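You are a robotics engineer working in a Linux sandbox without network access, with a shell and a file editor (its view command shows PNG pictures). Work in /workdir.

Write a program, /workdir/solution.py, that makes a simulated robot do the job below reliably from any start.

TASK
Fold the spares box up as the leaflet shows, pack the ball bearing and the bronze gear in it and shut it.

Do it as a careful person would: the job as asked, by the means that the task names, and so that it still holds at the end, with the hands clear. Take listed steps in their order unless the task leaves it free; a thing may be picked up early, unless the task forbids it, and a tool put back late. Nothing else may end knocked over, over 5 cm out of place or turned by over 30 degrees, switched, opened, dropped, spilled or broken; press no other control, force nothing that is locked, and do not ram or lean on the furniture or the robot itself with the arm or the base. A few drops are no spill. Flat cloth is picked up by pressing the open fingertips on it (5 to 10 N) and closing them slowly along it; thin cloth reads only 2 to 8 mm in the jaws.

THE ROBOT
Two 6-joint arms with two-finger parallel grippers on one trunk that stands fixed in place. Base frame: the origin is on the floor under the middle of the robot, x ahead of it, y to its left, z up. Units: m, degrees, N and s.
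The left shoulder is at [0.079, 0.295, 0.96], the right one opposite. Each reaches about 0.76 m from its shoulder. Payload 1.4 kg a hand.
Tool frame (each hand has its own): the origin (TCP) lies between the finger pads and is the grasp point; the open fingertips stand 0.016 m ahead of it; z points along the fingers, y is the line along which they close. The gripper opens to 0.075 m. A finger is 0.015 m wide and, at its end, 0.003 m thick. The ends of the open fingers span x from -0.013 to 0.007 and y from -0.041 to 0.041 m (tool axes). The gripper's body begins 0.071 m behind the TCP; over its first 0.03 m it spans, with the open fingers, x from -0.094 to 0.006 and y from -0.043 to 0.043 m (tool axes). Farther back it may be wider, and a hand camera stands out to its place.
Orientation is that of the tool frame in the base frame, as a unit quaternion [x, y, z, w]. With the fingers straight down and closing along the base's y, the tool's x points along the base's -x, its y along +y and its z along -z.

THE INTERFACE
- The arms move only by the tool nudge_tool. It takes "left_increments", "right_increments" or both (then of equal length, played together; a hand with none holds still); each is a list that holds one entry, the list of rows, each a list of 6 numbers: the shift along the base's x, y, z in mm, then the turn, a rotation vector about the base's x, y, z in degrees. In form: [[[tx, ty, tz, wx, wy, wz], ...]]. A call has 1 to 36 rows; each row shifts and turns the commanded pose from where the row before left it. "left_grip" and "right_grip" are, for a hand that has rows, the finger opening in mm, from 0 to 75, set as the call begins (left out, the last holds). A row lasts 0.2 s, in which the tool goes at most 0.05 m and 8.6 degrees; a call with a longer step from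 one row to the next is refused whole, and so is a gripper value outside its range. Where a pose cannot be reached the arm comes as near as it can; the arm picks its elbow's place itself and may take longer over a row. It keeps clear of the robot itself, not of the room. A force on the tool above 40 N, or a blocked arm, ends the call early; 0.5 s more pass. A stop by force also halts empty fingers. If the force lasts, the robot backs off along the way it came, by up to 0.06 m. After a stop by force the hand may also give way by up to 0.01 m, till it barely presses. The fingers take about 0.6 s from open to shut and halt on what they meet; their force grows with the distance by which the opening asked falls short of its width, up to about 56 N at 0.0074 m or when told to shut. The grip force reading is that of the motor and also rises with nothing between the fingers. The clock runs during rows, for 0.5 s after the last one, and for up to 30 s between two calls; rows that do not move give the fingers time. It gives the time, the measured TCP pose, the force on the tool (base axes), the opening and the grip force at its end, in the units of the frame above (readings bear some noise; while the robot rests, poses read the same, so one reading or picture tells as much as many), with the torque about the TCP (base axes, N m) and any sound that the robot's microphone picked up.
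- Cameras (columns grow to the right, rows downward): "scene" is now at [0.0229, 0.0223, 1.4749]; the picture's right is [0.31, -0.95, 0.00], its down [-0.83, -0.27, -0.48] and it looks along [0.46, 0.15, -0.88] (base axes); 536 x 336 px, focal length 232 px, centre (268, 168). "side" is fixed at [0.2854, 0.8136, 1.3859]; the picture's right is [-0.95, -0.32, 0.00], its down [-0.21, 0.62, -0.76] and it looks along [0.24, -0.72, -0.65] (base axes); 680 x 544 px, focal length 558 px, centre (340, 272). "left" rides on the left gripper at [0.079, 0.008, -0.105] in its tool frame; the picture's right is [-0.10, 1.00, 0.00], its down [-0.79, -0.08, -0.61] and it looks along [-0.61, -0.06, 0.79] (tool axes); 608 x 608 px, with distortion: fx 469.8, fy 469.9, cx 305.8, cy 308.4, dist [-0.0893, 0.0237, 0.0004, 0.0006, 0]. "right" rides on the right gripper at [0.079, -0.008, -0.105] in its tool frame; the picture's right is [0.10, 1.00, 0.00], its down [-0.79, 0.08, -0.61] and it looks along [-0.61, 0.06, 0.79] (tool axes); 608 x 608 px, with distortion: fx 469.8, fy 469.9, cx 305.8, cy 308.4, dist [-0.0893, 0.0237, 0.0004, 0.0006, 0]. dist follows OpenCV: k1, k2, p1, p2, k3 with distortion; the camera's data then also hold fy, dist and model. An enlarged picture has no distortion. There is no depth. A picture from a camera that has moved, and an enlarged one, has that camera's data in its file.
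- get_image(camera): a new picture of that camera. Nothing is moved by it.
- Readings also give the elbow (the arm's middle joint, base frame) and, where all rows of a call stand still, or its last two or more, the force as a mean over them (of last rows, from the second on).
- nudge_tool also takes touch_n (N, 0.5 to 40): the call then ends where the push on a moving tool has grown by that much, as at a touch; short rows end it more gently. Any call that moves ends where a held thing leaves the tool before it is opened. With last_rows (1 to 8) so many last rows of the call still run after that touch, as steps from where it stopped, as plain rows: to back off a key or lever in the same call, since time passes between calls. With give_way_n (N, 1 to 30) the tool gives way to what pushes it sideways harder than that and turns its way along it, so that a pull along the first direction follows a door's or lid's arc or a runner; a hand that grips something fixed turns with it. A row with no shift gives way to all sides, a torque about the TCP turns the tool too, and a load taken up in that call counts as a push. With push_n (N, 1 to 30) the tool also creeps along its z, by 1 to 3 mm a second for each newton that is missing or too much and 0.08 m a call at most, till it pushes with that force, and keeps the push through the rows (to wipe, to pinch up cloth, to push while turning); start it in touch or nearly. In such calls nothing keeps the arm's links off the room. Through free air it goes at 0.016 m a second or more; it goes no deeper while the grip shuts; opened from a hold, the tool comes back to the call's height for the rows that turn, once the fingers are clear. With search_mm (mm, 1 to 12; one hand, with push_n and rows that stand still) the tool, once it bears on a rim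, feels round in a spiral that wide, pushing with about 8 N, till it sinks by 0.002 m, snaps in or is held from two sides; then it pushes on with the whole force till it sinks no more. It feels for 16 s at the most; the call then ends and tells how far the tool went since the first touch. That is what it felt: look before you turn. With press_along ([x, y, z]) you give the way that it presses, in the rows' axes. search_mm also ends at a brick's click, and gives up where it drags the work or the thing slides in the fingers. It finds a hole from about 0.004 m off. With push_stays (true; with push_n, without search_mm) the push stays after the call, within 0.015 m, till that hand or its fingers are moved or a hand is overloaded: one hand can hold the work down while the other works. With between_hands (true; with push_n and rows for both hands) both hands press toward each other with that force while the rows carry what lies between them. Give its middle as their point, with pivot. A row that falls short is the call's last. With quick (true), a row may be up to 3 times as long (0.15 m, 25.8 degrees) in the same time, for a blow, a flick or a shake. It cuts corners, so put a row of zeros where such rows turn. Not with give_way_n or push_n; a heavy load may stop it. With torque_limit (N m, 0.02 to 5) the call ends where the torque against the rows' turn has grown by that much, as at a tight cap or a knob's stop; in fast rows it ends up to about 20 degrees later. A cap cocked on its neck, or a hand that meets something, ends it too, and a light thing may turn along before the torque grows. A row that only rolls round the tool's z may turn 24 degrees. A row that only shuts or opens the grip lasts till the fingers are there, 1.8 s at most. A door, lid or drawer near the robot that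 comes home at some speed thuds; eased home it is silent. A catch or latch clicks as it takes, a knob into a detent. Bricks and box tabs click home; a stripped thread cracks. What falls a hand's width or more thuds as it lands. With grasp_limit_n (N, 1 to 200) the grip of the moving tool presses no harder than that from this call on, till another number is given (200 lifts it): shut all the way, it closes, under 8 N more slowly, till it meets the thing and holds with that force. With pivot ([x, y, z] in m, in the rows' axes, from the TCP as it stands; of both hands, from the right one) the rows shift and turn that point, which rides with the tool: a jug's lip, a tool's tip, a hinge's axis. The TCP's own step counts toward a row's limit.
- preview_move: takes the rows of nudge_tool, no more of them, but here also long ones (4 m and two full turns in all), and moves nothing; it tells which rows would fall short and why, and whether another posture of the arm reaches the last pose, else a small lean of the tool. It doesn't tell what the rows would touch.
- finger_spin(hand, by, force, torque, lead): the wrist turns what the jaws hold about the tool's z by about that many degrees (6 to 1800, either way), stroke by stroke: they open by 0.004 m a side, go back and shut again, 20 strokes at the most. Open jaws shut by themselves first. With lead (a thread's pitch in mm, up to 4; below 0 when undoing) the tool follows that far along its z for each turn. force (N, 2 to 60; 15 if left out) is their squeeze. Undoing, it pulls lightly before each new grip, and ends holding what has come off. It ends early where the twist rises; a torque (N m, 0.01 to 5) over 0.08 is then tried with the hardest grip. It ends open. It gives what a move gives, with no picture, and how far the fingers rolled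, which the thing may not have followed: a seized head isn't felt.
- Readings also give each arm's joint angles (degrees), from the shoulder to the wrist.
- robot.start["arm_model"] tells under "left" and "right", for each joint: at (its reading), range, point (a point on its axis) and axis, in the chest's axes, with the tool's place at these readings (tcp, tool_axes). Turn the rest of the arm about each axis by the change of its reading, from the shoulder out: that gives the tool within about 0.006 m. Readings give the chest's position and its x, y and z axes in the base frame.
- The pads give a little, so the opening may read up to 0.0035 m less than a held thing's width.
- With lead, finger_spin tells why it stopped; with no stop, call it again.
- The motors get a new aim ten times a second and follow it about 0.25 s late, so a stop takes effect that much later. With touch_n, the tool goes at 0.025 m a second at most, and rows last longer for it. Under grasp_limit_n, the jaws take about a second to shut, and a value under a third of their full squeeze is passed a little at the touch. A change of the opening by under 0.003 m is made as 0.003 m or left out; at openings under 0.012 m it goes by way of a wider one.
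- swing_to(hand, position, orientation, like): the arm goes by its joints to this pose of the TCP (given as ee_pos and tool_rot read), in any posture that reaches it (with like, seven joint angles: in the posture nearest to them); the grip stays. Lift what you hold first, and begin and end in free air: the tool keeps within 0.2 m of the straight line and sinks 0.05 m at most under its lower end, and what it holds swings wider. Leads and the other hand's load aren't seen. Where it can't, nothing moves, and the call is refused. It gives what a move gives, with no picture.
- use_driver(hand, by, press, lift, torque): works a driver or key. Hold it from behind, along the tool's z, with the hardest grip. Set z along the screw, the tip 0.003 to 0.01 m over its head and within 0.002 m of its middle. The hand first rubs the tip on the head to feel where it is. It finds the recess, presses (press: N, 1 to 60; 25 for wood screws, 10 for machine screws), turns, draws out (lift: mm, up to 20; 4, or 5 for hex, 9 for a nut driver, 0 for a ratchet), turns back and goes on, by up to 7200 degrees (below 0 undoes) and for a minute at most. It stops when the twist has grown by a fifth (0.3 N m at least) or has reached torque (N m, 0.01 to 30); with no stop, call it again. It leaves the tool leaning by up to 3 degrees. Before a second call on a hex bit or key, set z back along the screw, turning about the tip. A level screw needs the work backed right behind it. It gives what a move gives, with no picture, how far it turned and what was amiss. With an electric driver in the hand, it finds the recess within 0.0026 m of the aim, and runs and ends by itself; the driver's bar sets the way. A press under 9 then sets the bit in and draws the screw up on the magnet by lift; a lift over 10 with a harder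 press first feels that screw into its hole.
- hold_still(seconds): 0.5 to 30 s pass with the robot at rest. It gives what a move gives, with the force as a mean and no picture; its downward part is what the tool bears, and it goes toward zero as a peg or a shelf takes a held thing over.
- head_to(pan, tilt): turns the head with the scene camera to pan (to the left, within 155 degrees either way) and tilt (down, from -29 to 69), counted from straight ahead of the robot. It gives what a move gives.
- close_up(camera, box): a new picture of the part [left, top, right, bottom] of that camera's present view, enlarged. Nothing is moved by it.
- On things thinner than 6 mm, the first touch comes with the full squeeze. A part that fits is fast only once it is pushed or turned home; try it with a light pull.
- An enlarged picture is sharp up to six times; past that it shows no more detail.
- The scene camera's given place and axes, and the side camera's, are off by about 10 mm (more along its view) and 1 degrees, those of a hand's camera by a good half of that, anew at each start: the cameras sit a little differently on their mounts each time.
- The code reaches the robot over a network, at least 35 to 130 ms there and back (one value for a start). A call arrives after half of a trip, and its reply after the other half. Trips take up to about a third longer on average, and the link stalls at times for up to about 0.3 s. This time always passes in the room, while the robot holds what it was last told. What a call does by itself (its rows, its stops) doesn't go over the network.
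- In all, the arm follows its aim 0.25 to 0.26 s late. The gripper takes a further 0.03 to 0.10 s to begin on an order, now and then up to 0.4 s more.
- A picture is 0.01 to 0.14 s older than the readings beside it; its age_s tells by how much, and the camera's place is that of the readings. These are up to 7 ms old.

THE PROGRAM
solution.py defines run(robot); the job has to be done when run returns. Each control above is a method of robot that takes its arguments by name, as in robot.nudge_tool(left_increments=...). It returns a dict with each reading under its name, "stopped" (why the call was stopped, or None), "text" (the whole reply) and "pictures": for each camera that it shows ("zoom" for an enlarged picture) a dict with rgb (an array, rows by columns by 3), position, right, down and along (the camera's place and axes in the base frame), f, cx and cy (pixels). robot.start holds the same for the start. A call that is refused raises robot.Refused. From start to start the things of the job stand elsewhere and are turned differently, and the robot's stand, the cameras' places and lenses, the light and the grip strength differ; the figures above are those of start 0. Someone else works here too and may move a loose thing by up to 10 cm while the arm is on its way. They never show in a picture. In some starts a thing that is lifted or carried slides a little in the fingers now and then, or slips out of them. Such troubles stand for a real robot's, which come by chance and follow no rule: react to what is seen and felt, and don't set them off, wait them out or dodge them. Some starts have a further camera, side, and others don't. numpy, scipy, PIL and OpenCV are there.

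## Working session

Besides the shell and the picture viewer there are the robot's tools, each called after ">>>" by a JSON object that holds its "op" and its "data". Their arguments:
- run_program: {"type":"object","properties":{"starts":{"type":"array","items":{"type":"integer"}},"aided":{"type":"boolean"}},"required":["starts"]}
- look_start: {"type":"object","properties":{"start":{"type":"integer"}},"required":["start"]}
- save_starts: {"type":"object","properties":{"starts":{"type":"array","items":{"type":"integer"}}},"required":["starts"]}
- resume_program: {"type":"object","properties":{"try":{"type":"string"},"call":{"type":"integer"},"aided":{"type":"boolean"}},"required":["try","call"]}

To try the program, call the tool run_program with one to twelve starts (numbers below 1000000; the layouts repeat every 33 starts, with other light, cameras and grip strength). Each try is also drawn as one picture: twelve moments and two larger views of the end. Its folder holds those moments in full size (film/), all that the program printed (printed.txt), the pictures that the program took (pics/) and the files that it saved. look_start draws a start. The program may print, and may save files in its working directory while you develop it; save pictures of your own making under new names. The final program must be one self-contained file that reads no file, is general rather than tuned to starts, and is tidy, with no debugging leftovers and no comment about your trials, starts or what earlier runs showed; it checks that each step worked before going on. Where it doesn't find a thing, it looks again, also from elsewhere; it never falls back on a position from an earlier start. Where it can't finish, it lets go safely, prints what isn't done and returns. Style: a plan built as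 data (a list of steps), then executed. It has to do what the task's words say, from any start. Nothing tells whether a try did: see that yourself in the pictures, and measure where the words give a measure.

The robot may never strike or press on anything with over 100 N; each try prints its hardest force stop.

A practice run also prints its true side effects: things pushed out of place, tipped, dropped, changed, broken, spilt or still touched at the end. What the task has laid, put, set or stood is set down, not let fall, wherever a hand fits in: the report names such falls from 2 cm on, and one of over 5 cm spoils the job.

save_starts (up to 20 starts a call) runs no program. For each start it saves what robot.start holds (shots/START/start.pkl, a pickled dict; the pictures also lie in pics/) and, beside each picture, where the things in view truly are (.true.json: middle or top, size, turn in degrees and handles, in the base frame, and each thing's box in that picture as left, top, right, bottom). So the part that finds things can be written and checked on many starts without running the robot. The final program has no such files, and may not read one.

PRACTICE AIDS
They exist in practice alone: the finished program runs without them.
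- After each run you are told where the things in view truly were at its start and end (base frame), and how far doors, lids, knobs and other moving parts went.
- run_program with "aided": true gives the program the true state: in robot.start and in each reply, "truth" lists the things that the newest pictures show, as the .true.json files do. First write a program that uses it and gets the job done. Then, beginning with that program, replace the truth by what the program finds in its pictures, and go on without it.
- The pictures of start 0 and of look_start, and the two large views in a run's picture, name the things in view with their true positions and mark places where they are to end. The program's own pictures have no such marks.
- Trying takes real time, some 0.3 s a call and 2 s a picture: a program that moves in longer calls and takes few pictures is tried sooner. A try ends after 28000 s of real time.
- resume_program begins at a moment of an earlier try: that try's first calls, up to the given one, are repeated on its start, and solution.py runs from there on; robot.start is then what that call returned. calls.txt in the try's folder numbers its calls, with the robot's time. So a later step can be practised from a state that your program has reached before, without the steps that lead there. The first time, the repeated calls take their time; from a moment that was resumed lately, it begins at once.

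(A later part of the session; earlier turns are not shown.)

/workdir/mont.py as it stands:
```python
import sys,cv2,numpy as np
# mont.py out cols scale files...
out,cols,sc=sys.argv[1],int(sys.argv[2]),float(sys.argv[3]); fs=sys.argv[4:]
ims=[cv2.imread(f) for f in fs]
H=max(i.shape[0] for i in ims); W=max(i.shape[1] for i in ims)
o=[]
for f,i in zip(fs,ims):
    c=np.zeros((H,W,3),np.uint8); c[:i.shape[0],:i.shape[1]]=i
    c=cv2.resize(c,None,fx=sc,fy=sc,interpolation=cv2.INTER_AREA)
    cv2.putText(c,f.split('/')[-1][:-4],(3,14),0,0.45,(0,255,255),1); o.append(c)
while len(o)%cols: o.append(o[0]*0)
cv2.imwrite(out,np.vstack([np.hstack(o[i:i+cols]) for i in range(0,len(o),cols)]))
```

```bash
cd /workdir; for s in 0 19; do echo "=== $s"; grep -n -A22 -m1 "> roll" runs/089_start$s/log.txt | cut -c1-200; done; echo "=== 3";  grep -v "^     f" runs/089_start3/log.txt | grep -v "> act" | cut -c1-200 | sed -n '20,200p'
```

```text
=== 0
81: 499 1219 w1469   > roll  1.09 L hd  25 lean 15 az 115 | hd -44 lean 12 az -90
82-     f0505 s L p[ -10.8 -178.7    8.2] e[-1.7 -0.2  0.2] r[0. 0. 0.] F[  1.   4. -10.] g0.0 s42 FW 0 TOP 0 IW 20 BW 0 LID -0 RW 0
83-     f0507 s L p[ -10.1 -178.     2.8] e[-1.   0.5 -0.2] r[-0. -0.  0.] F[ 1.  4. -9.] g0.0 s43 FW 0 TOP 0 IW 20 BW 0 LID -0 RW 0
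84-     f0510 f L p[ -13.8 -156.    32.8] e[-4.5  4.6  1.6] r[ 1.  1. -0.] F[0. 0. 3.] g0.0 s42 FW 10 TOP 6 IW 30 BW 0 LID -0 RW 0
85-     f0512 f L p[ -13.1 -143.6   48. ] e[-4.2  5.9  2.6] r[2. 0. 0.] F[0. 1. 1.] g0.0 s42 FW 17 TOP 9 IW 38 BW 0 LID -0 RW 0
86-     f0514 f L p[ -12.6 -132.7   58. ] e[-4.4 -1.6 -1.2] r[-0.  1.  0.] F[ 2.  2. -2.] g0.0 s42 FW 26 TOP 11 IW 40 BW 0 LID -0 RW 0
87-     f0516 f L p[ -11.8 -119.6   68. ] e[-3.5 -2.4  1.2] r[-0.  1.  0.] F[ 2.  3. -4.] g19.8 s0 FW 43 TOP 13 IW 46 BW 0 LID -0 RW 0
88-     f0518 f L p[  -6.9 -106.6   70.4] e[ 2.7 -2.1  0.6] r[-1. -0. -0.] F[ 2.  2. -3.] g41.8 s0 FW 66 TOP 10 IW 40 BW 0 LID -0 RW 0
89-     f0520 f L p[ -6.5 -80.9  67.2] e[ 3.6  1.  -0.6] r[-0. -1. -0.] F[ 1.  2. -3.] g41.8 s0 FW 91 TOP 8 IW 35 BW 0 LID -0 RW 0
90-     f0522 f L p[ -6.6 -70.5  54.1] e[ 3.4 -0.   0.1] r[-0. -1. -0.] F[ 0.  5. -7.] g41.6 s0 FW 91 TOP 26 IW 50 BW 0 LID -0 RW 0
91-     f0524 f L p[ -7.4 -68.6  41.8] e[ 2.6 -0.1 -2.2] r[ 0. -0. -0.] F[  1.   4. -11.] g41.8 s0 FW 91 TOP 50 IW 52 BW 0 LID -0 RW 0
92-     f0526 f L p[ -9.  -64.1  31.2] e[ 1.   1.4 -2.8] r[ 0. -0. -0.] F[  1.   2. -11.] g41.9 s0 FW 91 TOP 67 IW 50 BW 0 LID -0 RW 0
93-     f0528 f L p[-11.1 -61.7  20.2] e[-1.1  0.8 -3.8] r[-0.  0. -0.] F[ 0. -1. -6.] g38.1 s1 FW 87 TOP 82 IW 53 BW 0 LID -0 RW 0
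94-     f0530 f L p[-11.4 -61.8  17.6] e[-1.4  0.7  1.6] r[0. 0. 0.] F[ 1. -0. -7.] g34.2 s1 FW 87 TOP 84 IW 57 BW 0 LID -0 RW 0
95-     f0532 f L p[-11.3 -63.5  14.8] e[-1.3 -0.   2.8] r[0. 0. 0.] F[ 1. -0. -5.] g29.4 s2 FW 88 TOP 88 IW 61 BW 0 LID -0 RW 0
96-     f0534 f L p[-11.4 -66.4  13.7] e[-1.4  0.1  1.7] r[0. 0. 0.] F[ 0. -0. -4.] g22.7 s2 FW 89 TOP 92 IW 66 BW 0 LID -0 RW 0
97-     f0536 f L p[-11.2 -67.6  13.4] e[-1.2  2.9  1.4] r[1. 0. 0.] F[-0. -1. -3.] g20.0 s24 FW 89 TOP 89 IW 72 BW 0 LID -0 RW 0
98-     f0538 f L p[-11.7 -72.9  13.9] e[-1.7 -0.4  1.9] r[-0.  0. -0.] F[-1.  0. -4.] g8.6 s43 FW 90 TOP 70 IW 110 BW 0 LID -0 RW 0
99-     f0540 g L p[-11.6 -72.9  13.8] e[-1.6 -0.4  1.8] r[-0.  0. -0.] F[-1. -0. -3.] g8.6 s44 FW 90 TOP 70 IW 110 BW 0 LID -0 RW 0
100-     f0542 g L p[-10.6 -72.6  13.7] e[-0.6 -0.1  1.7] r[-0.  0. -0.] F[-1. -0. -4.] g29.8 s0 FW 90 TOP 70 IW 108 BW 0 LID -0 RW 0
101- 548 1282 w1577    box (400 36 205) d(6.4 22.1 0.3) RS 86/88 LS 88/87 RBE 97/97 LBE 94/94? RFE 88/88 LFE 94/88 FW 58/52 TOP 2/50! IW 113/63! ag 0.62 2.1s
102- 548 1282 w1577   > roll  1.09 L hd  25 lean 12 az 115 | hd -44 lean 12 az -90
103-     f0556 s L p[ -10.4 -101.2   55.6] e[-0.2  0.1  0.7] r[ 0.  0. -0.] F[ 1.  2. -8.] g41.8 s0 FW 51 TOP 50 IW 63 BW 0 LID -0 RW 0
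=== 19
80: 517 1239 w1474   > roll  0.91 R hd  23 lean 16 az -88 | hd  59 lean 12 az 120
81-     f0523 s R p[  11.9 -176.5   12.3] e[0.1 0.3 0.2] r[-0. -0. -0.] F[-0.  2. -3.] g0.0 s42 FW 1 TOP -1 IW 28 BW 0 LID -0 LW 0
82-     f0525 s R p[  12.4 -176.     6.8] e[ 0.6  0.8 -0.2] r[-0. -0. -0.] F[ 0.  0. -0.] g0.0 s43 FW 1 TOP -1 IW 28 BW 0 LID -0 LW 0
83-     f0528 f R p[  12.5 -147.2   37.8] e[0.4 8.7 1.1] r[ 1. -0.  0.] F[-0.  1.  5.] g0.0 s43 FW 12 TOP 7 IW 43 BW 0 LID -0 LW 0
84-     f0530 f R p[  11.1 -140.6   48.4] e[-0.7  3.1 -1. ] r[1. 0. 0.] F[-1.  2. -1.] g0.0 s43 FW 15 TOP 8 IW 47 BW 0 LID -0 LW 0
85-     f0532 f R p[  11.5 -129.1   58.3] e[ 0.2 -4.5 -3.1] r[-1.  0.  0.] F[-1.  2. -0.] g0.0 s43 FW 24 TOP 9 IW 50 BW 0 LID -0 LW 0
86-     f0534 f R p[  12.4 -116.3   70.5] e[ 0.3 -3.4  3. ] r[-0. -0.  0.] F[-0.  1.  1.] g19.8 s0 FW 45 TOP 10 IW 50 BW 0 LID -0 LW 0
87-     f0536 f R p[  12.2 -101.    72.1] e[-0.8 -0.5  2.9] r[-0.  0. -0.] F[-0.  2. -2.] g41.7 s0 FW 64 TOP 10 IW 54 BW 0 LID -0 LW 0
88-     f0538 f R p[ 12.3 -72.4  67.2] e[-1.3  6.2  1.3] r[0. 0. 0.] F[ 1.  2. -4.] g41.8 s0 FW 87 TOP 10 IW 52 BW 0 LID -0 LW 0
89-     f0540 f R p[ 11.8 -64.3  56. ] e[1.8 6.2 2. ] r[ 1. -0. -0.] F[ 0.  2. -6.] g41.8 s0 FW 91 TOP 13 IW 66 BW 0 LID -0 LW 0
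90-     f0542 f R p[ 11.4 -67.3  38.7] e[ 1.4  1.2 -5.3] r[ 0. -0. -0.] F[-0.  1. -9.] g41.9 s0 FW 91 TOP 13 IW 100 BW 0 LID -0 LW 0
91-     f0544 f R p[  6.7 -64.2  21.1] e[ -3.3   1.3 -12.9] r[-1.  1.  0.] F[-0.  1. -8.] g41.9 s1 FW 72 TOP 8 IW 111 BW 0 LID -0 LW 0
92-     f0546 f R p[  7.  -64.8  19.4] e[-3.  -2.3 -4.6] r[-0.  1.  0.] F[ 0. -1. -5.] g39.0 s6 FW 73 TOP 4 IW 117 BW 0 LID -0 LW 0
93-     f0548 f R p[  7.1 -64.2  18.2] e[-2.9 -1.7  2.2] r[1. 1. 0.] F[ 0. -1. -5.] g38.0 s33 FW 76 TOP -0 IW 122 BW 0 LID -0 LW 0
94-     f0550 f R p[  7.4 -64.2  17.3] e[-2.6 -0.7  5.3] r[0. 1. 0.] F[ 0. -0. -6.] g37.7 s55 FW 79 TOP -0 IW 124 BW 0 LID -0 LW 0
95-     f0552 f R p[  7.2 -63.9  16.9] e[-2.8  2.6  4.9] r[1. 1. 0.] F[ 0. -1. -6.] g37.6 s54 FW 80 TOP -0 IW 125 BW 0 LID -0 LW 0
96-     f0554 f R p[  7.5 -64.9  16.4] e[-2.5  5.6  4.4] r[ 1.  1. -0.] F[ 1. -2. -7.] g37.6 s54 FW 80 TOP -0 IW 125 BW 0 LID -0 LW 0
97-     f0556 f R p[  7.2 -65.3  16.6] e[-2.8  7.2  4.6] r[1. 1. 0.] F[  2.  -2. -10.] g37.6 s54 FW 80 TOP -0 IW 125 BW 0 LID -0 LW 0
98-     f0558 g R p[  7.2 -65.3  16.6] e[-2.8  7.2  4.6] r[1. 1. 0.] F[  2.  -2. -10.] g37.6 s54 FW 80 TOP -0 IW 125 BW 0 LID -0 LW 0
99-     f0560 g R p[  7.2 -65.3  16.5] e[-2.8  7.2  4.5] r[1. 1. 0.] F[  2.  -2. -10.] g37.5 s54 FW 80 TOP -0 IW 125 BW 0 LID -0 LW 0
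100-   ## STOPPED stopped in row 15 (right hand): the held thing left the tool; the commanded pose is now the measured one
101- 564 1298 w1584    TROUBLE a move was stopped: stopped in row 15 (right hand): the held thing left the tool; the commanded pose is now the measured one [('roll', 1593), ('park', 1268), ('travel', 
102- 578 1323 w1613    box (332 -262 -5) d(8.1 -10.8 -1.1) RS 90/84 LS 70/75 RBE 95/95 LBE 77/78 RFE 88/88 LFE 92/90 FW 17/30! TOP 49/3! IW 52/85! BW 0/6 LID 0/5 FLAP 0/6? ag 0.53 4.4s
=== 3
  98  201 w 207   > slide  1.28 R hd 126 lean  0 az-180 
 106  224 w 231    box (447 -67 351) d(11.1 7.1 1.3) ag 0.60 0.2s
 107  224 w 233    box (449 -66 351) d(13.1 8.3 1.3) ag 0.60 head True
 169  330 w 335    box (449 -66 351) d(13.1 8.3 1.3) ag 0.63 0.2s
 169  330 w 335    sightings [(10, True), (10, True)] front 312
 169  330 w 335 == fold the near side
 169  330 w 335   > pinch LS 0.78 R hd  79 lean 17 az -37 38
 190  366 w 369    box (451 -66 351) d(14.0 8.4 1.4) LS 8/12 ag 0.62 0.4s
 190  366 w 369   > pinch LS 0.78 R hd  79 lean 17 az -37 38
 209  401 w 402    box (454 -66 351) d(14.2 8.1 1.5) LS 18/22 ag 0.62 0.4s
 209  401 w 404   > fold LS 25 0.96 L hd  46 lean 24 az 150 | hd -15 lean 12 az -90
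 238  486 w 505    box (456 -66 351) d(14.0 7.9 1.4) LS 84/87 LBE -11/-13 LFE -13/-13 ag 0.63 0.9s
 238  486 w 506   > fold LS 25 0.95 L hd-136 lean 24 az 120 | hd -75 lean  0 az-180
 257  561 w 608    box (456 -66 351) d(13.7 8.2 1.2) LS 60/94! LBE -11/-37! LFE -10/-37! ag 0.59 0.8s
 257  561 w 608   > pinch LS 0.78 R hd  79 lean 17 az -37 38
 276  597 w 641    box (453 -66 351) d(13.7 8.2 1.3) LS 61/94! LBE -11/-37! LFE -10/-37! ag 0.60 0.7s
 276  597 w 642   > fold LS 25 0.94 L hd-150 lean 24 az 120 | hd -75 lean  0 az-180
 307  690 w 731    box (454 -66 351) d(13.3 8.4 1.2) LS 61/94! LBE -12/-37! LFE -10/-37! ag 0.59 0.8s
 307  690 w 731   > pinch LS 0.78 R hd  78 lean 17 az -37 38
 323  721 w 760    box (449 -66 350) d(13.3 8.2 1.3) LS 61/94! LBE -12/-37! LFE -16/-37! ag 0.59 0.7s
 323  721 w 761   > fold LS 25 0.99 L hd  46 lean 24 az 150 | hd  14 lean 12 az-120
 352  806 w 872    box (449 -66 350) d(13.6 8.1 1.2) LS 61/94! LBE -12/-37! LFE -16/-37! ag 0.59 0.8s
 352  806 w 872   > pinch LS 0.78 R hd  78 lean 17 az -38 38
 369  839 w 910    box (446 -66 350) d(13.9 8.1 1.3) LS 60/94! LBE -12/-37! LFE -16/-37! ag 0.58 0.7s
 369  839 w 911   > fold LS 25 1.02 L hd -92 lean 24 az 120 | hd -75 lean 12 az -60
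 397  921 w1024    box (446 -66 350) d(14.0 7.8 1.4) LS 60/94! LBE -12/-37! LFE -17/-37! ag 0.58 0.8s
 397  921 w1027    place 0.78 (415 70 -10) 3s
 397  921 w1027   > pinch LS 0.64 R hd  78 lean 15 az -42 33
 412  955 w1066    box (443 -66 349) d(13.8 8.2 1.2) LS 60/94! LBE -15/-37! LFE -18/-37! ag 0.58 0.6s
 412  955 w1067   > fold LS 25 0.87 L hd -72 lean 36 az  90 | hd  14 lean 12 az-120
 441 1035 w1163    box (443 -66 350) d(13.8 8.0 1.3) LS 92/94 LBE -35/-37 LFE -38/-37 ag 0.63 0.8s
 441 1035 w1163 == fold the far side
 441 1035 w1164    place 1.17 (400 35 25) 0s
 441 1035 w1164   > slide  1.28 R hd 103 lean  2 az  13 
 451 1058 w1192    box (409 35 385) d(11.4 7.0 1.5) LS 90/91 LBE -35/-37 LFE -38/-37 ag 0.53 0.4s
 451 1058 w1192   > pinch RS 1.17 L hd -68 lean 24 az-175 52
 472 1096 w1234    box (410 35 385) d(11.3 7.0 1.4) LS 90/91 LBE -35/-37 LFE -37/-37 ag 0.57 0.7s
 472 1096 w1234   > pinch RS 1.01 L hd -68 lean 24 az-175 52
 492 1134 w1283    box (410 35 385) d(11.1 6.9 1.5) RS 10/8? LS 90/91 LBE -35/-37 LFE -37/-37 ag 0.57 0.8s
 492 1134 w1283   > pinch RS 1.01 L hd -68 lean 24 az-175 52
 512 1172 w1334    box (410 35 385) d(11.4 7.1 1.5) RS 32/28? LS 90/91 LBE -35/-37 LFE -37/-37 ag 0.58 0.7s
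 512 1172 w1334   > fold RS 25 1.02 L hd  58 lean 24 az 120 | hd -29 lean 12 az -60
 537 1251 w1451    box (409 35 385) d(11.0 6.9 1.4) RS 82/82 LS 90/91 LBE -35/-37 RFE -2/-1? LFE -37/-37 ag 0.60 1.3s
 537 1251 w1451   > fold RS 25 1.07 L hd  44 lean 12 az  90 | hd -29 lean 12 az -60
 565 1330 w1561    box (409 35 385) d(11.1 7.3 1.4) RS 88/86 LS 90/91 RBE -12/-12 LBE -35/-37 RFE -12/-12? LFE -37/-36 ag 0.60 1.2s
 565 1330 w1561 == bend the inner wall
 565 1330 w1561   > pinch IW 1.06 R hd  28 lean 24 az 135 52
 585 1368 w1595    box (409 34 385) d(11.3 6.8 1.4) RS 87/86 LS 90/91? RBE -12/-12 LBE -35/-37 RFE -12/-12? LFE -37/-36 TOP 3/-0 IW 8/14 ag 0.60 1.2s
 585 1368 w1595 == turn in the left front ear
 585 1368 w1595   > fold_ear  1.08 R hd -58 lean 24 az-120 | hd  -0 lean  0 az-180
 607 1430 w1682    box (408 34 385) d(10.5 6.9 1.5) RS 87/86 LS 80/81? RBE -13/-12 LBE -35/-37 RFE -12/-12? LFE 94/93 FW 2/0 TOP 3/-0 IW 8/14 ag 0.58 1.5s
 607 1430 w1682 == turn in the right front ear
 607 1430 w1683   > fold_ear  0.83 R hd  90 lean 48 az -90 | hd  15 lean  0 az-180
 628 1491 w1781    box (408 34 385) d(10.6 7.3 1.5) RS 76/76 LS 80/81 RBE -13/-12 LBE -35/-37 RFE 90/90? LFE 94/93 FW 2/0? TOP 3/-0 IW 8/14 ag 0.57 1.6s
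 628 1491 w1781 == turn in the left back ear
 628 1491 w1784    place 1.03 (385 -35 -25) 3s
 628 1491 w1784   > slide  1.28 L hd -98 lean 10 az 172 
 640 1521 w1827    box (384 -32 335) d(12.2 6.6 1.0) RS 76/76 LS 80/82 RBE -13/-12? LBE -36/-37 RFE 92/90 LFE 94/93 TOP 3/-0 IW 8/14 ag 0.58 0.9s
 640 1521 w1827   > fold_ear  0.97 L hd  58 lean 24 az 120 | hd  -0 lean  0 az-180
 662 1582 w1933    box (384 -32 335) d(11.7 6.8 1.0) RS 75/76 LS 75/76 RBE -13/-12? LBE 97/96 RFE 92/90 LFE 94/93 TOP 3/-0 IW 8/14 ag 0.58 1.9s
 662 1582 w1933 == turn in the right back ear
 662 1582 w1934   > fold_ear  0.66 L hd -90 lean 48 az  90 | hd -30 lean  0 az-180
 687 1648 w2047    box (384 -32 335) d(12.3 6.8 1.1) RS 77/78 LS 74/76 RBE 95/95? LBE 97/96 RFE 91/90 LFE 93/93 TOP 3/0 IW 8/14 ag 0.58 1.9s
 687 1648 w2047 == roll the front wall over the ears
 687 1648 w2047 == set the right side upright
 687 1648 w2048   > fold RS 97 1 0.98 R hd  14 lean 24 az -90 | hd-120 lean  0 az-180
 705 1694 w2113    box (384 -32 335) d(12.2 6.8 1.0) RS 87/87 LS 74/76 RBE 95/95? LBE 97/96 RFE 91/90 LFE 93/93 TOP 3/0 IW 8/14 ag 0.58 2.1s
 705 1694 w2113 == set the left side upright
 705 1694 w2114   > fold LS 97 1 1.02 L hd -92 lean 24 az 120 | hd  59 lean 12 az -60
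 721 1735 w2169    box (384 -32 335) d(12.3 6.8 1.1) RS 87/87 LS 91/92 RBE 95/95? LBE 97/96 RFE 91/90 LFE 93/93 TOP 3/0 IW 8/14 ag 0.61 1.7s
 721 1735 w2169 == bend the inner wall
 721 1735 w2171    place 0.50 (385 -35 -25) 3s
 721 1735 w2171   > pinch IW 0.50 R hd -23 lean 15 az  97 28
   ## STOPPED stopped in row 1 (right hand): the held thing left the tool; the commanded pose is now the measured one
 740 1770 w2218    box (385 -28 336) d(11.9 6.5 1.1) RS 87/87 LS 91/92 RBE 95/95? LBE 97/96 RFE 92/90 LFE 93/93 IW 11/16 ag 0.61 1.7s
 740 1770 w2219   > roll  1.07 R hd -24 lean 15 az-114 | hd-136 lean 24 az  60
   ## STOPPED stopped in row 5 (right hand): the held thing left the tool; the commanded pose is now the measured one
   ## STOPPED stopped in row 3 (right hand): the held thing left the tool; the commanded pose is now the measured one
 800 1849 w2358    box (386 -28 336) d(12.6 6.8 1.3) RS 88/87 LS 90/92 RBE 95/94? LBE 97/95 RFE 90/88 LFE 91/90 FW 53/52 TOP 70/52! IW 49/63! ag 0.60 2.2s
 800 1849 w2358   > roll  1.01 R hd -23 lean 13 az -87 | hd -15 lean 12 az  60
   ## STOPPED stopped in row 3 (right hand): the held thing left the tool; the commanded pose is now the measured one
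 840 1898 w2443    TROUBLE a move was stopped: stopped in row 3 (right hand): the held thing left the tool; the commanded pose is now the measured one [('roll', 1592)]
 850 1914 w2468    box (387 -27 336) d(12.5 6.9 1.2) RS 88/87 LS 90/92 RBE 95/94? LBE 97/95 RFE 90/90 LFE 91/93 FW 52/52 TOP 53/31! IW 49/69! ag 0.62 2.1s
 850 1914 w2468   > roll  0.71 R hd -23 lean 13 az -88 | hd  44 lean 12 az  90
   ## STOPPED stopped in row 10 (right hand): the held thing left the tool; the commanded pose is now the measured one
 892 1967 w2573    TROUBLE a move was stopped: stopped in row 10 (right hand): the held thing left the tool; the commanded pose is now the measured one [('roll', 1593), ('park', 1268), ('travel', 594)
 906 1991 w2606    box (365 -174 343) d(17.0 8.5 0.2) RS 88/87 LS 90/92 RBE 95/93 LBE 99/94 RFE 88/90 LFE 88/90 FW 26/33 TOP 36/16! IW 68/82! BW 0/2 LID 0/6? ag 0.51 4.3s
 906 1991 w2608    place 1.02 (400 -35 25) 1s
 906 1991 w2608   > slide  1.28 R hd 101 lean  0 az-169 
 920 2020 w2650    box (404 -38 384) d(13.3 9.2 0.7) RS 88/87? LS 88/90 RBE 95/93 LBE 97/94? RFE 87/90 LFE 88/90 FW 26/33 TOP 36/16! IW 68/82! BW 0/2 LID 0/7 ag 0.53 2.3s
 920 2020 w2650   > roll  1.02 R hd  23 lean 16 az -88 | hd  16 lean 24 az 120
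 967 2078 w2762    box (405 -38 384) d(14.0 9.5 0.6) RS 89/85? LS 86/90 RBE 95/93 LBE 97/94? RFE 88/90 LFE 92/93 FW 24/29 TOP 7/10 IW 84/75! BW 0/2 LID 0/7 ag 0.52 2.1s
 967 2078 w2762   > roll  1.02 R hd  23 lean 16 az -88 | hd  16 lean 24 az 120
1015 2139 w2881    box (405 -38 384) d(13.9 9.8 0.6) RS 89/85? LS 86/90 RBE 96/93 LBE 97/94? RFE 87/90 LFE 92/93 FW 24/29 TOP 7/10 IW 84/76! BW 0/2 LID 0/7 ag 0.51 2.2s
1015 2139 w2881 NOT DONE roll the front wall over the ears
1016 2139 w2884 box [391, -48, 1] 24.0 RS 85? LS 90 RBE 93 LBE 94? RFE 90 LFE 93 FW 29 TOP 10 IW 76 BW 2 LID 7 FLAP 1 RW 1 LW 1
wall 15:05:33
```

```bash
cd /workdir; echo "=== 6";  grep -v "^     f" runs/089_start6/log.txt | grep -v "> act" | cut -c1-220 | sed -n '16,200p'; grep -A22 -m1 "> roll" runs/089_start3/log.txt | cut -c1-200
```

```text
=== 6
  86  142 w 134 == sight the blank in the middle
  86  142 w 136    place 0.86 (385 -35 -16) 2s
  86  142 w 136   > slide  1.28 L hd  59 lean  0 az-180 
  95  168 w 159    box (396 -23 342) d(-3.4 -2.8 -0.0) ag 0.59 0.2s
  95  168 w 159   > slide  1.28 L hd  57 lean  0 az-180 
 102  188 w 177    box (388 -33 342) d(-3.3 -3.1 -0.1) ag 0.61 0.2s
 103  188 w 180    box (388 -34 342) d(-2.8 -4.0 -0.1) ag 0.61 head True
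 174  299 w 287    box (388 -34 342) d(-2.8 -4.0 -0.1) ag 0.61 0.2s
 174  299 w 287    sightings [(10, True), (10, True)] front 252
 174  299 w 287 == fold the near side
 174  299 w 287   > pinch LS 0.92 R hd  70 lean 20 az -42 44
 192  332 w 322    box (390 -34 342) d(-2.5 -4.0 0.1) LS 14/17? ag 0.61 0.4s
 192  332 w 323   > fold LS 25 0.87 L hd-108 lean 36 az  90 | hd  14 lean 12 az-120
   ## STOPPED stopped in row 6 (left hand): the force on the tool passed its limit at 40 N (the readings are from after the stop); the commanded pose is now the measured one
 197  349 w 339    TROUBLE a move was stopped: stopped in row 6 (left hand): the force on the tool passed its limit at 40 N (the readings are from after the stop); the commanded pose is now the measured one [('fold', 147
 207  367 w 358    box (390 -34 342) d(-2.6 -4.1 0.0) LS 14/17? LBE 2/0 ag 0.60 0.7s
 207  367 w 358   > pinch LS 0.89 R hd  70 lean 20 az -42 44
 226  401 w 392    box (391 -34 342) d(-2.2 -4.1 0.0) LS 25/29? LBE 2/0 LFE 2/0 ag 0.61 0.6s
 226  401 w 393   > fold LS 25 0.87 L hd -72 lean 36 az  90 | hd  15 lean 12 az -90
 254  480 w 488    box (393 -34 342) d(-1.3 -4.2 0.2) LS 83/86? LBE -9/-11 LFE -12/-11 ag 0.61 0.9s
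 254  480 w 490   > fold LS 25 0.97 L hd-106 lean 24 az 150 | hd -60 lean  0 az-180
 276  553 w 592    box (394 -35 342) d(-2.1 -4.4 0.1) LS 92/94? LBE -37/-39 LFE -41/-39 ag 0.62 0.8s
 276  553 w 592 == fold the far side
 276  553 w 592    place 1.03 (400 -35 -25) 0s
 276  553 w 592   > slide  1.28 L hd-113 lean  2 az -23 
 286  577 w 619    box (400 -36 335) d(-2.0 -4.1 -0.1) LS 90/92 LBE -38/-39 LFE -40/-39 ag 0.61 0.3s
 286  577 w 619   > pinch RS 1.03 R hd  68 lean 24 az 175 52
 304  609 w 647    box (399 -36 335) d(-2.3 -4.4 0.1) RS 3/0? LS 90/92 LBE -37/-39 LFE -40/-39 ag 0.61 0.7s
 304  609 w 647   > pinch RS 1.06 R hd  68 lean 24 az 175 52
 323  644 w 676    box (395 -32 335) d(-2.1 -4.4 0.1) RS 7/6? LS 89/92? LBE -37/-39 LFE -40/-39 ag 0.61 0.7s
 323  644 w 676   > pinch RS 1.07 R hd  68 lean 24 az 175 52
 343  682 w 708    box (395 -32 335) d(-1.7 -4.3 0.1) RS 34/26? LS 89/92? LBE -37/-39 LFE -40/-39 ag 0.62 0.7s
 343  682 w 709   > fold RS 25 1.02 R hd -58 lean 24 az -90 | hd-105 lean 12 az 150
 370  764 w 805    box (395 -32 335) d(-1.5 -4.4 0.2) RS 84/83 LS 89/92? RBE -8/-6? LBE -37/-39 RFE -6/-6 LFE -40/-39 ag 0.63 1.1s
 370  764 w 805   > fold RS 25 1.00 R hd -28 lean 24 az -90 | hd  45 lean  0 az-180
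 391  835 w 904    box (394 -31 335) d(-1.7 -4.4 0.1) RS 88/87 LS 89/92? RBE -14/-13? LBE -37/-39 RFE -13/-13 LFE -40/-39 ag 0.64 1.1s
 391  835 w 904 == bend the inner wall
 391  835 w 904   > pinch IW 0.78 R hd -22 lean 17 az  93 38
 410  870 w 950    box (396 -28 336) d(-1.7 -4.3 0.1) RS 88/87 LS 89/92? RBE -14/-13? LBE -37/-39 RFE -13/-13 LFE -40/-39 IW 4/12! ag 0.64 1.4s
 410  870 w 950   > pinch IW 0.78 R hd -22 lean 18 az  92 38
   ## STOPPED stopped in row 3 (right hand): the held thing left the tool; the commanded pose is now the measured one
 430  904 w 995    box (397 -25 336) d(-1.7 -4.2 0.2) RS 87/86? LS 89/92? RBE -14/-13? LBE -37/-39 RFE -13/-13 LFE -40/-39 IW 12/21! ag 0.64 1.4s
 430  904 w 995   > pinch IW 0.78 R hd -22 lean 17 az  94 38
 456  948 w1051    box (397 -25 336) d(-1.9 -4.1 0.0) RS 87/86? LS 89/92? RBE -14/-13? LBE -37/-39 RFE -14/-13 LFE -39/-39 TOP 4/0 IW 29/36 ag 0.64 1.4s
 456  948 w1051 == turn in the left front ear
 456  948 w1053    place 1.08 (400 35 25) 1s
 456  948 w1053   > slide  1.28 L hd -81 lean  1 az-171 
 469  976 w1087    box (404 35 385) d(-2.6 -4.4 0.3) RS 87/86? LS 87/88? RBE -14/-13 LBE -36/-39 RFE -14/-13? LFE -40/-39 TOP 4/0 IW 27/36! ag 0.58 0.8s
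 469  976 w1087   > fold_ear  1.08 R hd -58 lean 24 az-120 | hd  -0 lean  0 az-180
 486 1032 w1161    box (414 52 394) d(-2.2 -3.6 0.4) RS 88/86 LS 93/94? RBE -14/-13 LBE -36/-39 RFE -13/-13? LFE -10/-10 FW 2/0? IW 26/35?! ag 0.63 1.6s
 486 1032 w1161   > fold_ear  1.08 R hd -58 lean 24 az -90 | hd  -0 lean  0 az-180
 503 1087 w1237    box (424 66 403) d(-2.7 -3.2 0.5) RS 88/86 LS 93/94? RBE -14/-13 LBE -37/-39 RFE -13/-13? LFE -10/-10 FW 3/0? TOP -2/-0? IW 26/33? ag 0.60 1.6s
 503 1087 w1237   > fold_ear  1.08 R hd -28 lean 24 az -90 | hd  -0 lean  0 az-180
 521 1141 w1320    box (433 86 414) d(-2.0 -3.4 0.4) RS 88/86 LS 92/94 RBE -14/-13 LBE -37/-39 RFE -12/-13? LFE -10/-10? FW 3/0? TOP -2/0? IW 26/32? ag 0.55 1.5s
 521 1141 w1321   > fold_ear  0.94 R hd  39 lean 36 az -90 | hd -90 lean  0 az-180
 540 1201 w1414    box (445 113 427) d(-1.9 -4.1 0.1) RS 88/86 LS 93/94 RBE -13/-13 LBE -37/-39 RFE -13/-13? LFE -10/-10? FW 3/0? TOP -2/0? IW 24/32?! ag 0.53 1.7s
 540 1201 w1414 NOT DONE turn in the left front ear
 541 1201 w1416 box [447, 117, 2] 67.0 RS 86 LS 94 RBE -13 LBE -39 RFE -13? LFE -10? IW 32?
wall 14:41:04
 740 1770 w2219   > roll  1.07 R hd -24 lean 15 az-114 | hd-136 lean 24 az  60
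     f0748 s R p[  10.7 -178.2    8.6] e[1.2 0.8 0.6] r[-0.  0. -0.] F[ 2. -5.  9.] g0.0 s39 FW 0 TOP -0 IW 16 BW 0 LID -0 LW 0
     f0755 s R p[   9.9 -178.5    2.9] e[ 0.4  0.5 -0.1] r[-0. -0.  0.] F[ 0. -3.  7.] g0.0 s39 FW 0 TOP -0 IW 16 BW 0 LID -0 LW 0
     f0758 f R p[   8.1 -160.5   29. ] e[-1.2  1.1 -1. ] r[0. 0. 0.] F[ 1. -0.  5.] g0.0 s39 FW 9 TOP 7 IW 26 BW 0 LID -0 LW 0
     f0760 f R p[   7.9 -148.3   44.9] e[-1.   2.4  0.4] r[ 1.  0. -0.] F[ 1. -1.  5.] g0.0 s39 FW 16 TOP 11 IW 34 BW 0 LID -0 LW 0
     f0762 f R p[   7.5 -135.8   57.3] e[-0.7 -3.2 -1.4] r[-0. -0. -0.] F[-0.  0.  2.] g0.0 s39 FW 26 TOP 13 IW 37 BW 0 LID -0 LW 0
     f0764 f R p[   7.  -116.6   69.2] e[-0.8  1.6  2.5] r[-0.  0.  0.] F[ 0.  2. -1.] g19.8 s0 FW 45 TOP 16 IW 45 BW 0 LID -0 LW 0
     f0766 f R p[   8.4 -105.6   69.8] e[-1.2 -0.1 -0.2] r[0. 0. 0.] F[ 0.  1. -1.] g41.6 s0 FW 72 TOP 10 IW 33 BW 0 LID -0 LW 0
     f0768 f R p[  9.9 -82.2  67.5] e[-0.1  0.6 -0.9] r[ 0.  0. -0.] F[ 0.  1. -2.] g41.6 s0 FW 91 TOP 11 IW 32 BW 0 LID -0 LW 0
     f0770 f R p[  9.9 -71.5  54.5] e[-0.1 -1.   0.5] r[-0.  0.  0.] F[ 1.  4. -6.] g41.6 s0 FW 91 TOP 32 IW 45 BW 0 LID -0 LW 0
     f0772 f R p[ 10.8 -66.6  41.8] e[ 0.8  1.9 -2.2] r[ 0. -0.  0.] F[-0.  3. -9.] g41.9 s0 FW 91 TOP 56 IW 45 BW 0 LID -0 LW 0
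     f0774 f R p[ 12.1 -61.6  31.9] e[ 2.1  3.9 -2.1] r[ 0. -1. -0.] F[-0.  1. -8.] g41.9 s1 FW 90 TOP 69 IW 46 BW 0 LID -0 LW 0
   ## STOPPED stopped in row 5 (right hand): the held thing left the tool; the commanded pose is now the measured one
     f0777 f R p[ 12.9 -61.   22.5] e[0. 0. 0.] r F[ 0. -1.  2.] g38.3 s1 FW 87 TOP 80 IW 52 BW 0 LID -0 LW 0
     f0779 f R p[ 11.6 -63.6  12.9] e[ 1.6 -1.1 -3.1] r[-0. -1. -0.] F[ 0. -2. -1.] g32.0 s2 FW 88 TOP 92 IW 54 BW 0 LID -0 LW 0
     f0781 f R p[ 11.6 -64.9  11.4] e[ 1.6 -1.4 -0.6] r[-0. -0.  0.] F[-0. -1. -0.] g28.7 s2 FW 88 TOP 95 IW 58 BW 0 LID -0 LW 0
     f0783 f R p[ 11.4 -67.1  11. ] e[ 1.4 -0.6 -1. ] r[-0. -0.  0.] F[-0. -0. -3.] g22.8 s12 FW 89 TOP 96 IW 63 BW 0 LID -0 LW 0
   ## STOPPED stopped in row 3 (right hand): the held thing left the tool; the commanded pose is now the measured one
     f0786 f R p[  9.9 -74.7   7.9] e[0. 0. 0.] r F[ 0. -0.  1.] g17.2 s0 FW 90 TOP 70 IW 108 BW 0 LID -0 LW 0
     f0788 f R p[ 10.5 -73.8   7.8] e[ 0.5 -1.3 -4.2] r[-1. -0.  0.] F[-0.  1.  2.] g8.6 s55 FW 90 TOP 71 IW 109 BW 0 LID -0 LW 0
     f0790 g R p[ 10.5 -73.9   7.7] e[ 0.5 -1.4 -4.3] r[-0. -0.  0.] F[-0.  1.  2.] g8.6 s55 FW 90 TOP 71 IW 109 BW 0 LID -0 LW 0
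     f0792 g R p[  8.9 -74.6   6.8] e[-1.1 -2.1 -5.2] r[-0. -0.  0.] F[0. 0. 3.] g29.7 s0 FW 90 TOP 70 IW 108 BW 0 LID -0 LW 0
 800 1849 w2358    box (386 -28 336) d(12.6 6.8 1.3) RS 88/87 LS 90/92 RBE 95/94? LBE 97/95 RFE 90/88 LFE 91/90 FW 53/52 TOP 70/52! IW 49/63! ag 0.60 2.2s
```

```bash
cd /workdir; cut -c1-190 runs/087*/log.txt; grep TROUBLE runs/089_start6/log.txt | cut -c150-; grep -n "" solution.py | sed -n '1470,1478p'; grep -l "click" runs/*/log.txt; tail -12 runs/089_start0/calls.txt | cut -c1-200; sed -n '540,550p' runs/089_start0/calls.txt | cut -c1-200
```

```text
wall 13:59:23
 667 1641 w   3 == roll the front wall over the ears
 667 1641 w   3   > roll  0.45 L hd -11 lean 19 az  43 | hd 136 lean 12 az -90
     f0673 s L p[   6.6 -180.1    7.4] e[ 0.8 -0.7 -1.6] r[-0. -0. -0.] F[ 1.  3. -4.] g0.0 s40 RS 92 LS 87 RFE 95 LFE 93 FW 0 TOP 0 IW 19
     f0675 s L p[   6.5 -179.4    5.2] e[0.8 0.  1.1] r[-0. -0. -0.] F[ 0.  2. -3.] g0.0 s40 RS 92 LS 87 RFE 95 LFE 93 FW 0 TOP 0 IW 19
     f0678 f L p[   5.2 -156.4   33.4] e[-1.2  5.2  1.2] r[ 1. -0.  1.] F[-0.  2.  3.] g0.0 s40 RS 92 LS 87 RFE 95 LFE 93 FW 9 TOP 6 IW 30
     f0680 f L p[   5.2 -146.7   46.4] e[-2.4  3.6 -0.1] r[1. 0. 0.] F[1. 1. 0.] g0.0 s40 RS 92 LS 87 RFE 95 LFE 93 FW 16 TOP 9 IW 35
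     f0682 f L p[   5.2 -132.5   62. ] e[-4.4 -0.6  1.4] r[0. 1. 0.] F[1. 1. 0.] g0.0 s40 RS 92 LS 87 RFE 95 LFE 93 FW 30 TOP 9 IW 35
     f0684 f L p[   5.6 -120.7   70.5] e[-5.2 -3.4  2.3] r[-0.  1.  0.] F[1. 2. 0.] g19.8 s0 RS 92 LS 87 RFE 95 LFE 92 FW 43 TOP 12 IW 42
     f0686 f L p[  10.  -104.7   71.8] e[ 3.5 -0.2  0.7] r[-0. -1.  0.] F[ 1.  3. -2.] g41.7 s0 RS 92 LS 87 RFE 95 LFE 92 FW 71 TOP 8 IW 34
     f0688 f L p[  9.4 -80.6  67.9] e[ 3.8  1.3 -1.2] r[ 0. -1. -0.] F[ 0.  4. -3.] g41.6 s0 RS 92 LS 87 RFE 95 LFE 93 FW 91 TOP 9 IW 34
     f0690 f L p[  8.4 -70.4  55.2] e[8.4 0.1 1.2] r[-0. -2. -0.] F[-1.  5. -5.] g41.6 s0 RS 92 LS 87 RFE 95 LFE 94 FW 91 TOP 32 IW 46
     f0692 f L p[  5.7 -65.4  39.7] e[ 5.7  3.1 -4.3] r[ 0. -1. -0.] F[ 0.  2. -9.] g41.9 s0 RS 92 LS 87 RFE 95 LFE 94 FW 91 TOP 64 IW 45
     f0694 f L p[ -7.2 -59.6  23.7] e[ -7.2   5.9 -10.3] r[ 1.  2. -0.] F[ 1.  1. -7.] g41.9 s1 RS 92 LS 88 RFE 95 LFE 89 FW 87 TOP 82 IW 46
     f0696 f L p[ -6.4 -61.9  19.9] e[-6.4  0.6 -4.1] r[0. 2. 0.] F[ 0. -1. -4.] g38.1 s1 RS 92 LS 89 RFE 92 LFE 89 FW 87 TOP 88 IW 48
     f0698 f L p[ -3.8 -61.5  10.8] e[-3.8  1.  -5.2] r[0. 1. 0.] F[ 1. -2. -4.] g33.9 s1 RS 92 LS 89 RFE 90 LFE 90 FW 88 TOP 92 IW 54
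     f0700 f L p[ -3.3 -64.    9.2] e[-3.3 -0.5 -2.8] r[0. 1. 0.] F[ 1. -1. -3.] g27.9 s1 RS 92 LS 90 RFE 90 LFE 90 FW 88 TOP 94 IW 60
   ## STOPPED stopped in row 3 (left hand): the held thing left the tool; the commanded pose is now the measured one
     f0703 f L p[ -2.5 -65.3   8.6] e[0. 0. 0.] r F[ 0. -0. -2.] g23.9 s1 RS 92 LS 88 RFE 90 LFE 89 FW 88 TOP 77 IW 84
     f0705 f L p[ -2.5 -72.9   9.3] e[-2.5 -2.4 -2.7] r[-1.  0.  0.] F[ 0. -1. -2.] g17.2 s0 RS 92 LS 88 RFE 90 LFE 90 FW 90 TOP 70 IW 105
     f0707 f L p[ -2.3 -72.9   9.2] e[-2.3 -0.4 -2.8] r[-0.  1. -0.] F[-0. -0. -2.] g8.4 s52 RS 92 LS 88 RFE 90 LFE 90 FW 90 TOP 72 IW 108
     f0709 g L p[ -2.3 -72.9   9.2] e[-2.3 -0.4 -2.8] r[-0.  1. -0.] F[-0. -0. -2.] g8.4 s52 RS 92 LS 88 RFE 90 LFE 90 FW 90 TOP 72 IW 108
     f0714 g L p[ -2.7 -74.2   9.9] e[-2.7 -1.7 -2.1] r[-0.  1. -0.] F[ 0. -0. -2.] g30.4 s0 RS 92 LS 88 RFE 90 LFE 90 FW 90 TOP 70 IW 108
 719 1710 w 104    box (411 24 172) d(15.8 4.1 -0.1) RBE 97/96 LBE 98/97? TOP 92/70! IW 86/108! ag 0.66 1.4s
 719 1710 w 104 == press the tabs home
 719 1710 w 104   > seat  1.23 L hd  -0 lean  0 az-180 
QUIT
 720 1710 w 106 box [395, 20, 1] 172.0 RS 92 LS 88? RBE 96 LBE 97? RFE 90 LFE 90? FW 90 TOP 70 IW 108
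wall 14:01:08
ter the stop); the commanded pose is now the measured one [('fold', 1472)]
1470:        self.press(other(side), hold)
1471:        self.enter(side, path[0], 0)
1472:        rig.go(side, path[1], within=1.5)
1473:        for way in path[2:-3]:
1474:            rig.follow(side, [way], speed=30, most=4)
1475:        p, R, load = path[-4]
1476:        inward, force = self.box.folded({name: top}).panel(name)[1][:, 2], load
1477:        for _ in range(5 * (dwell > 1)):
1478:            behind = (p - rig.arms[side].pose()[0]) @ inward
runs/075_start6/log.txt
718 1502.2 s get_image
719 1504.0 s nudge_tool
720 1504.1 s get_image
721 1505.5 s nudge_tool
722 1507.5 s nudge_tool
723 1511.1 s nudge_tool
724 1511.9 s swing_to
725 1514.7 s nudge_tool
726 1519.5 s nudge_tool
727 1520.3 s swing_to
728 1520.3 s close_up
729 1522.5 s get_image
540 1265.4 s get_image
541 1267.2 s nudge_tool
542 1267.3 s get_image
543 1268.7 s nudge_tool
544 1270.5 s nudge_tool
545 1274.1 s nudge_tool
546 1276.9 s nudge_tool
547 1281.5 s nudge_tool
548 1281.5 s close_up
549 1288.5 s nudge_tool
550 1290.3 s nudge_tool
```

```bash
cd /workdir; python3 mont.py /tmp/m.png 4 0.6 runs/089_start6/t0197.jpg runs/089_start0/f05{34,38,42}.jpg runs/089_start19/f05{40,42,44,48}.jpg
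```

```text
(no output)
```

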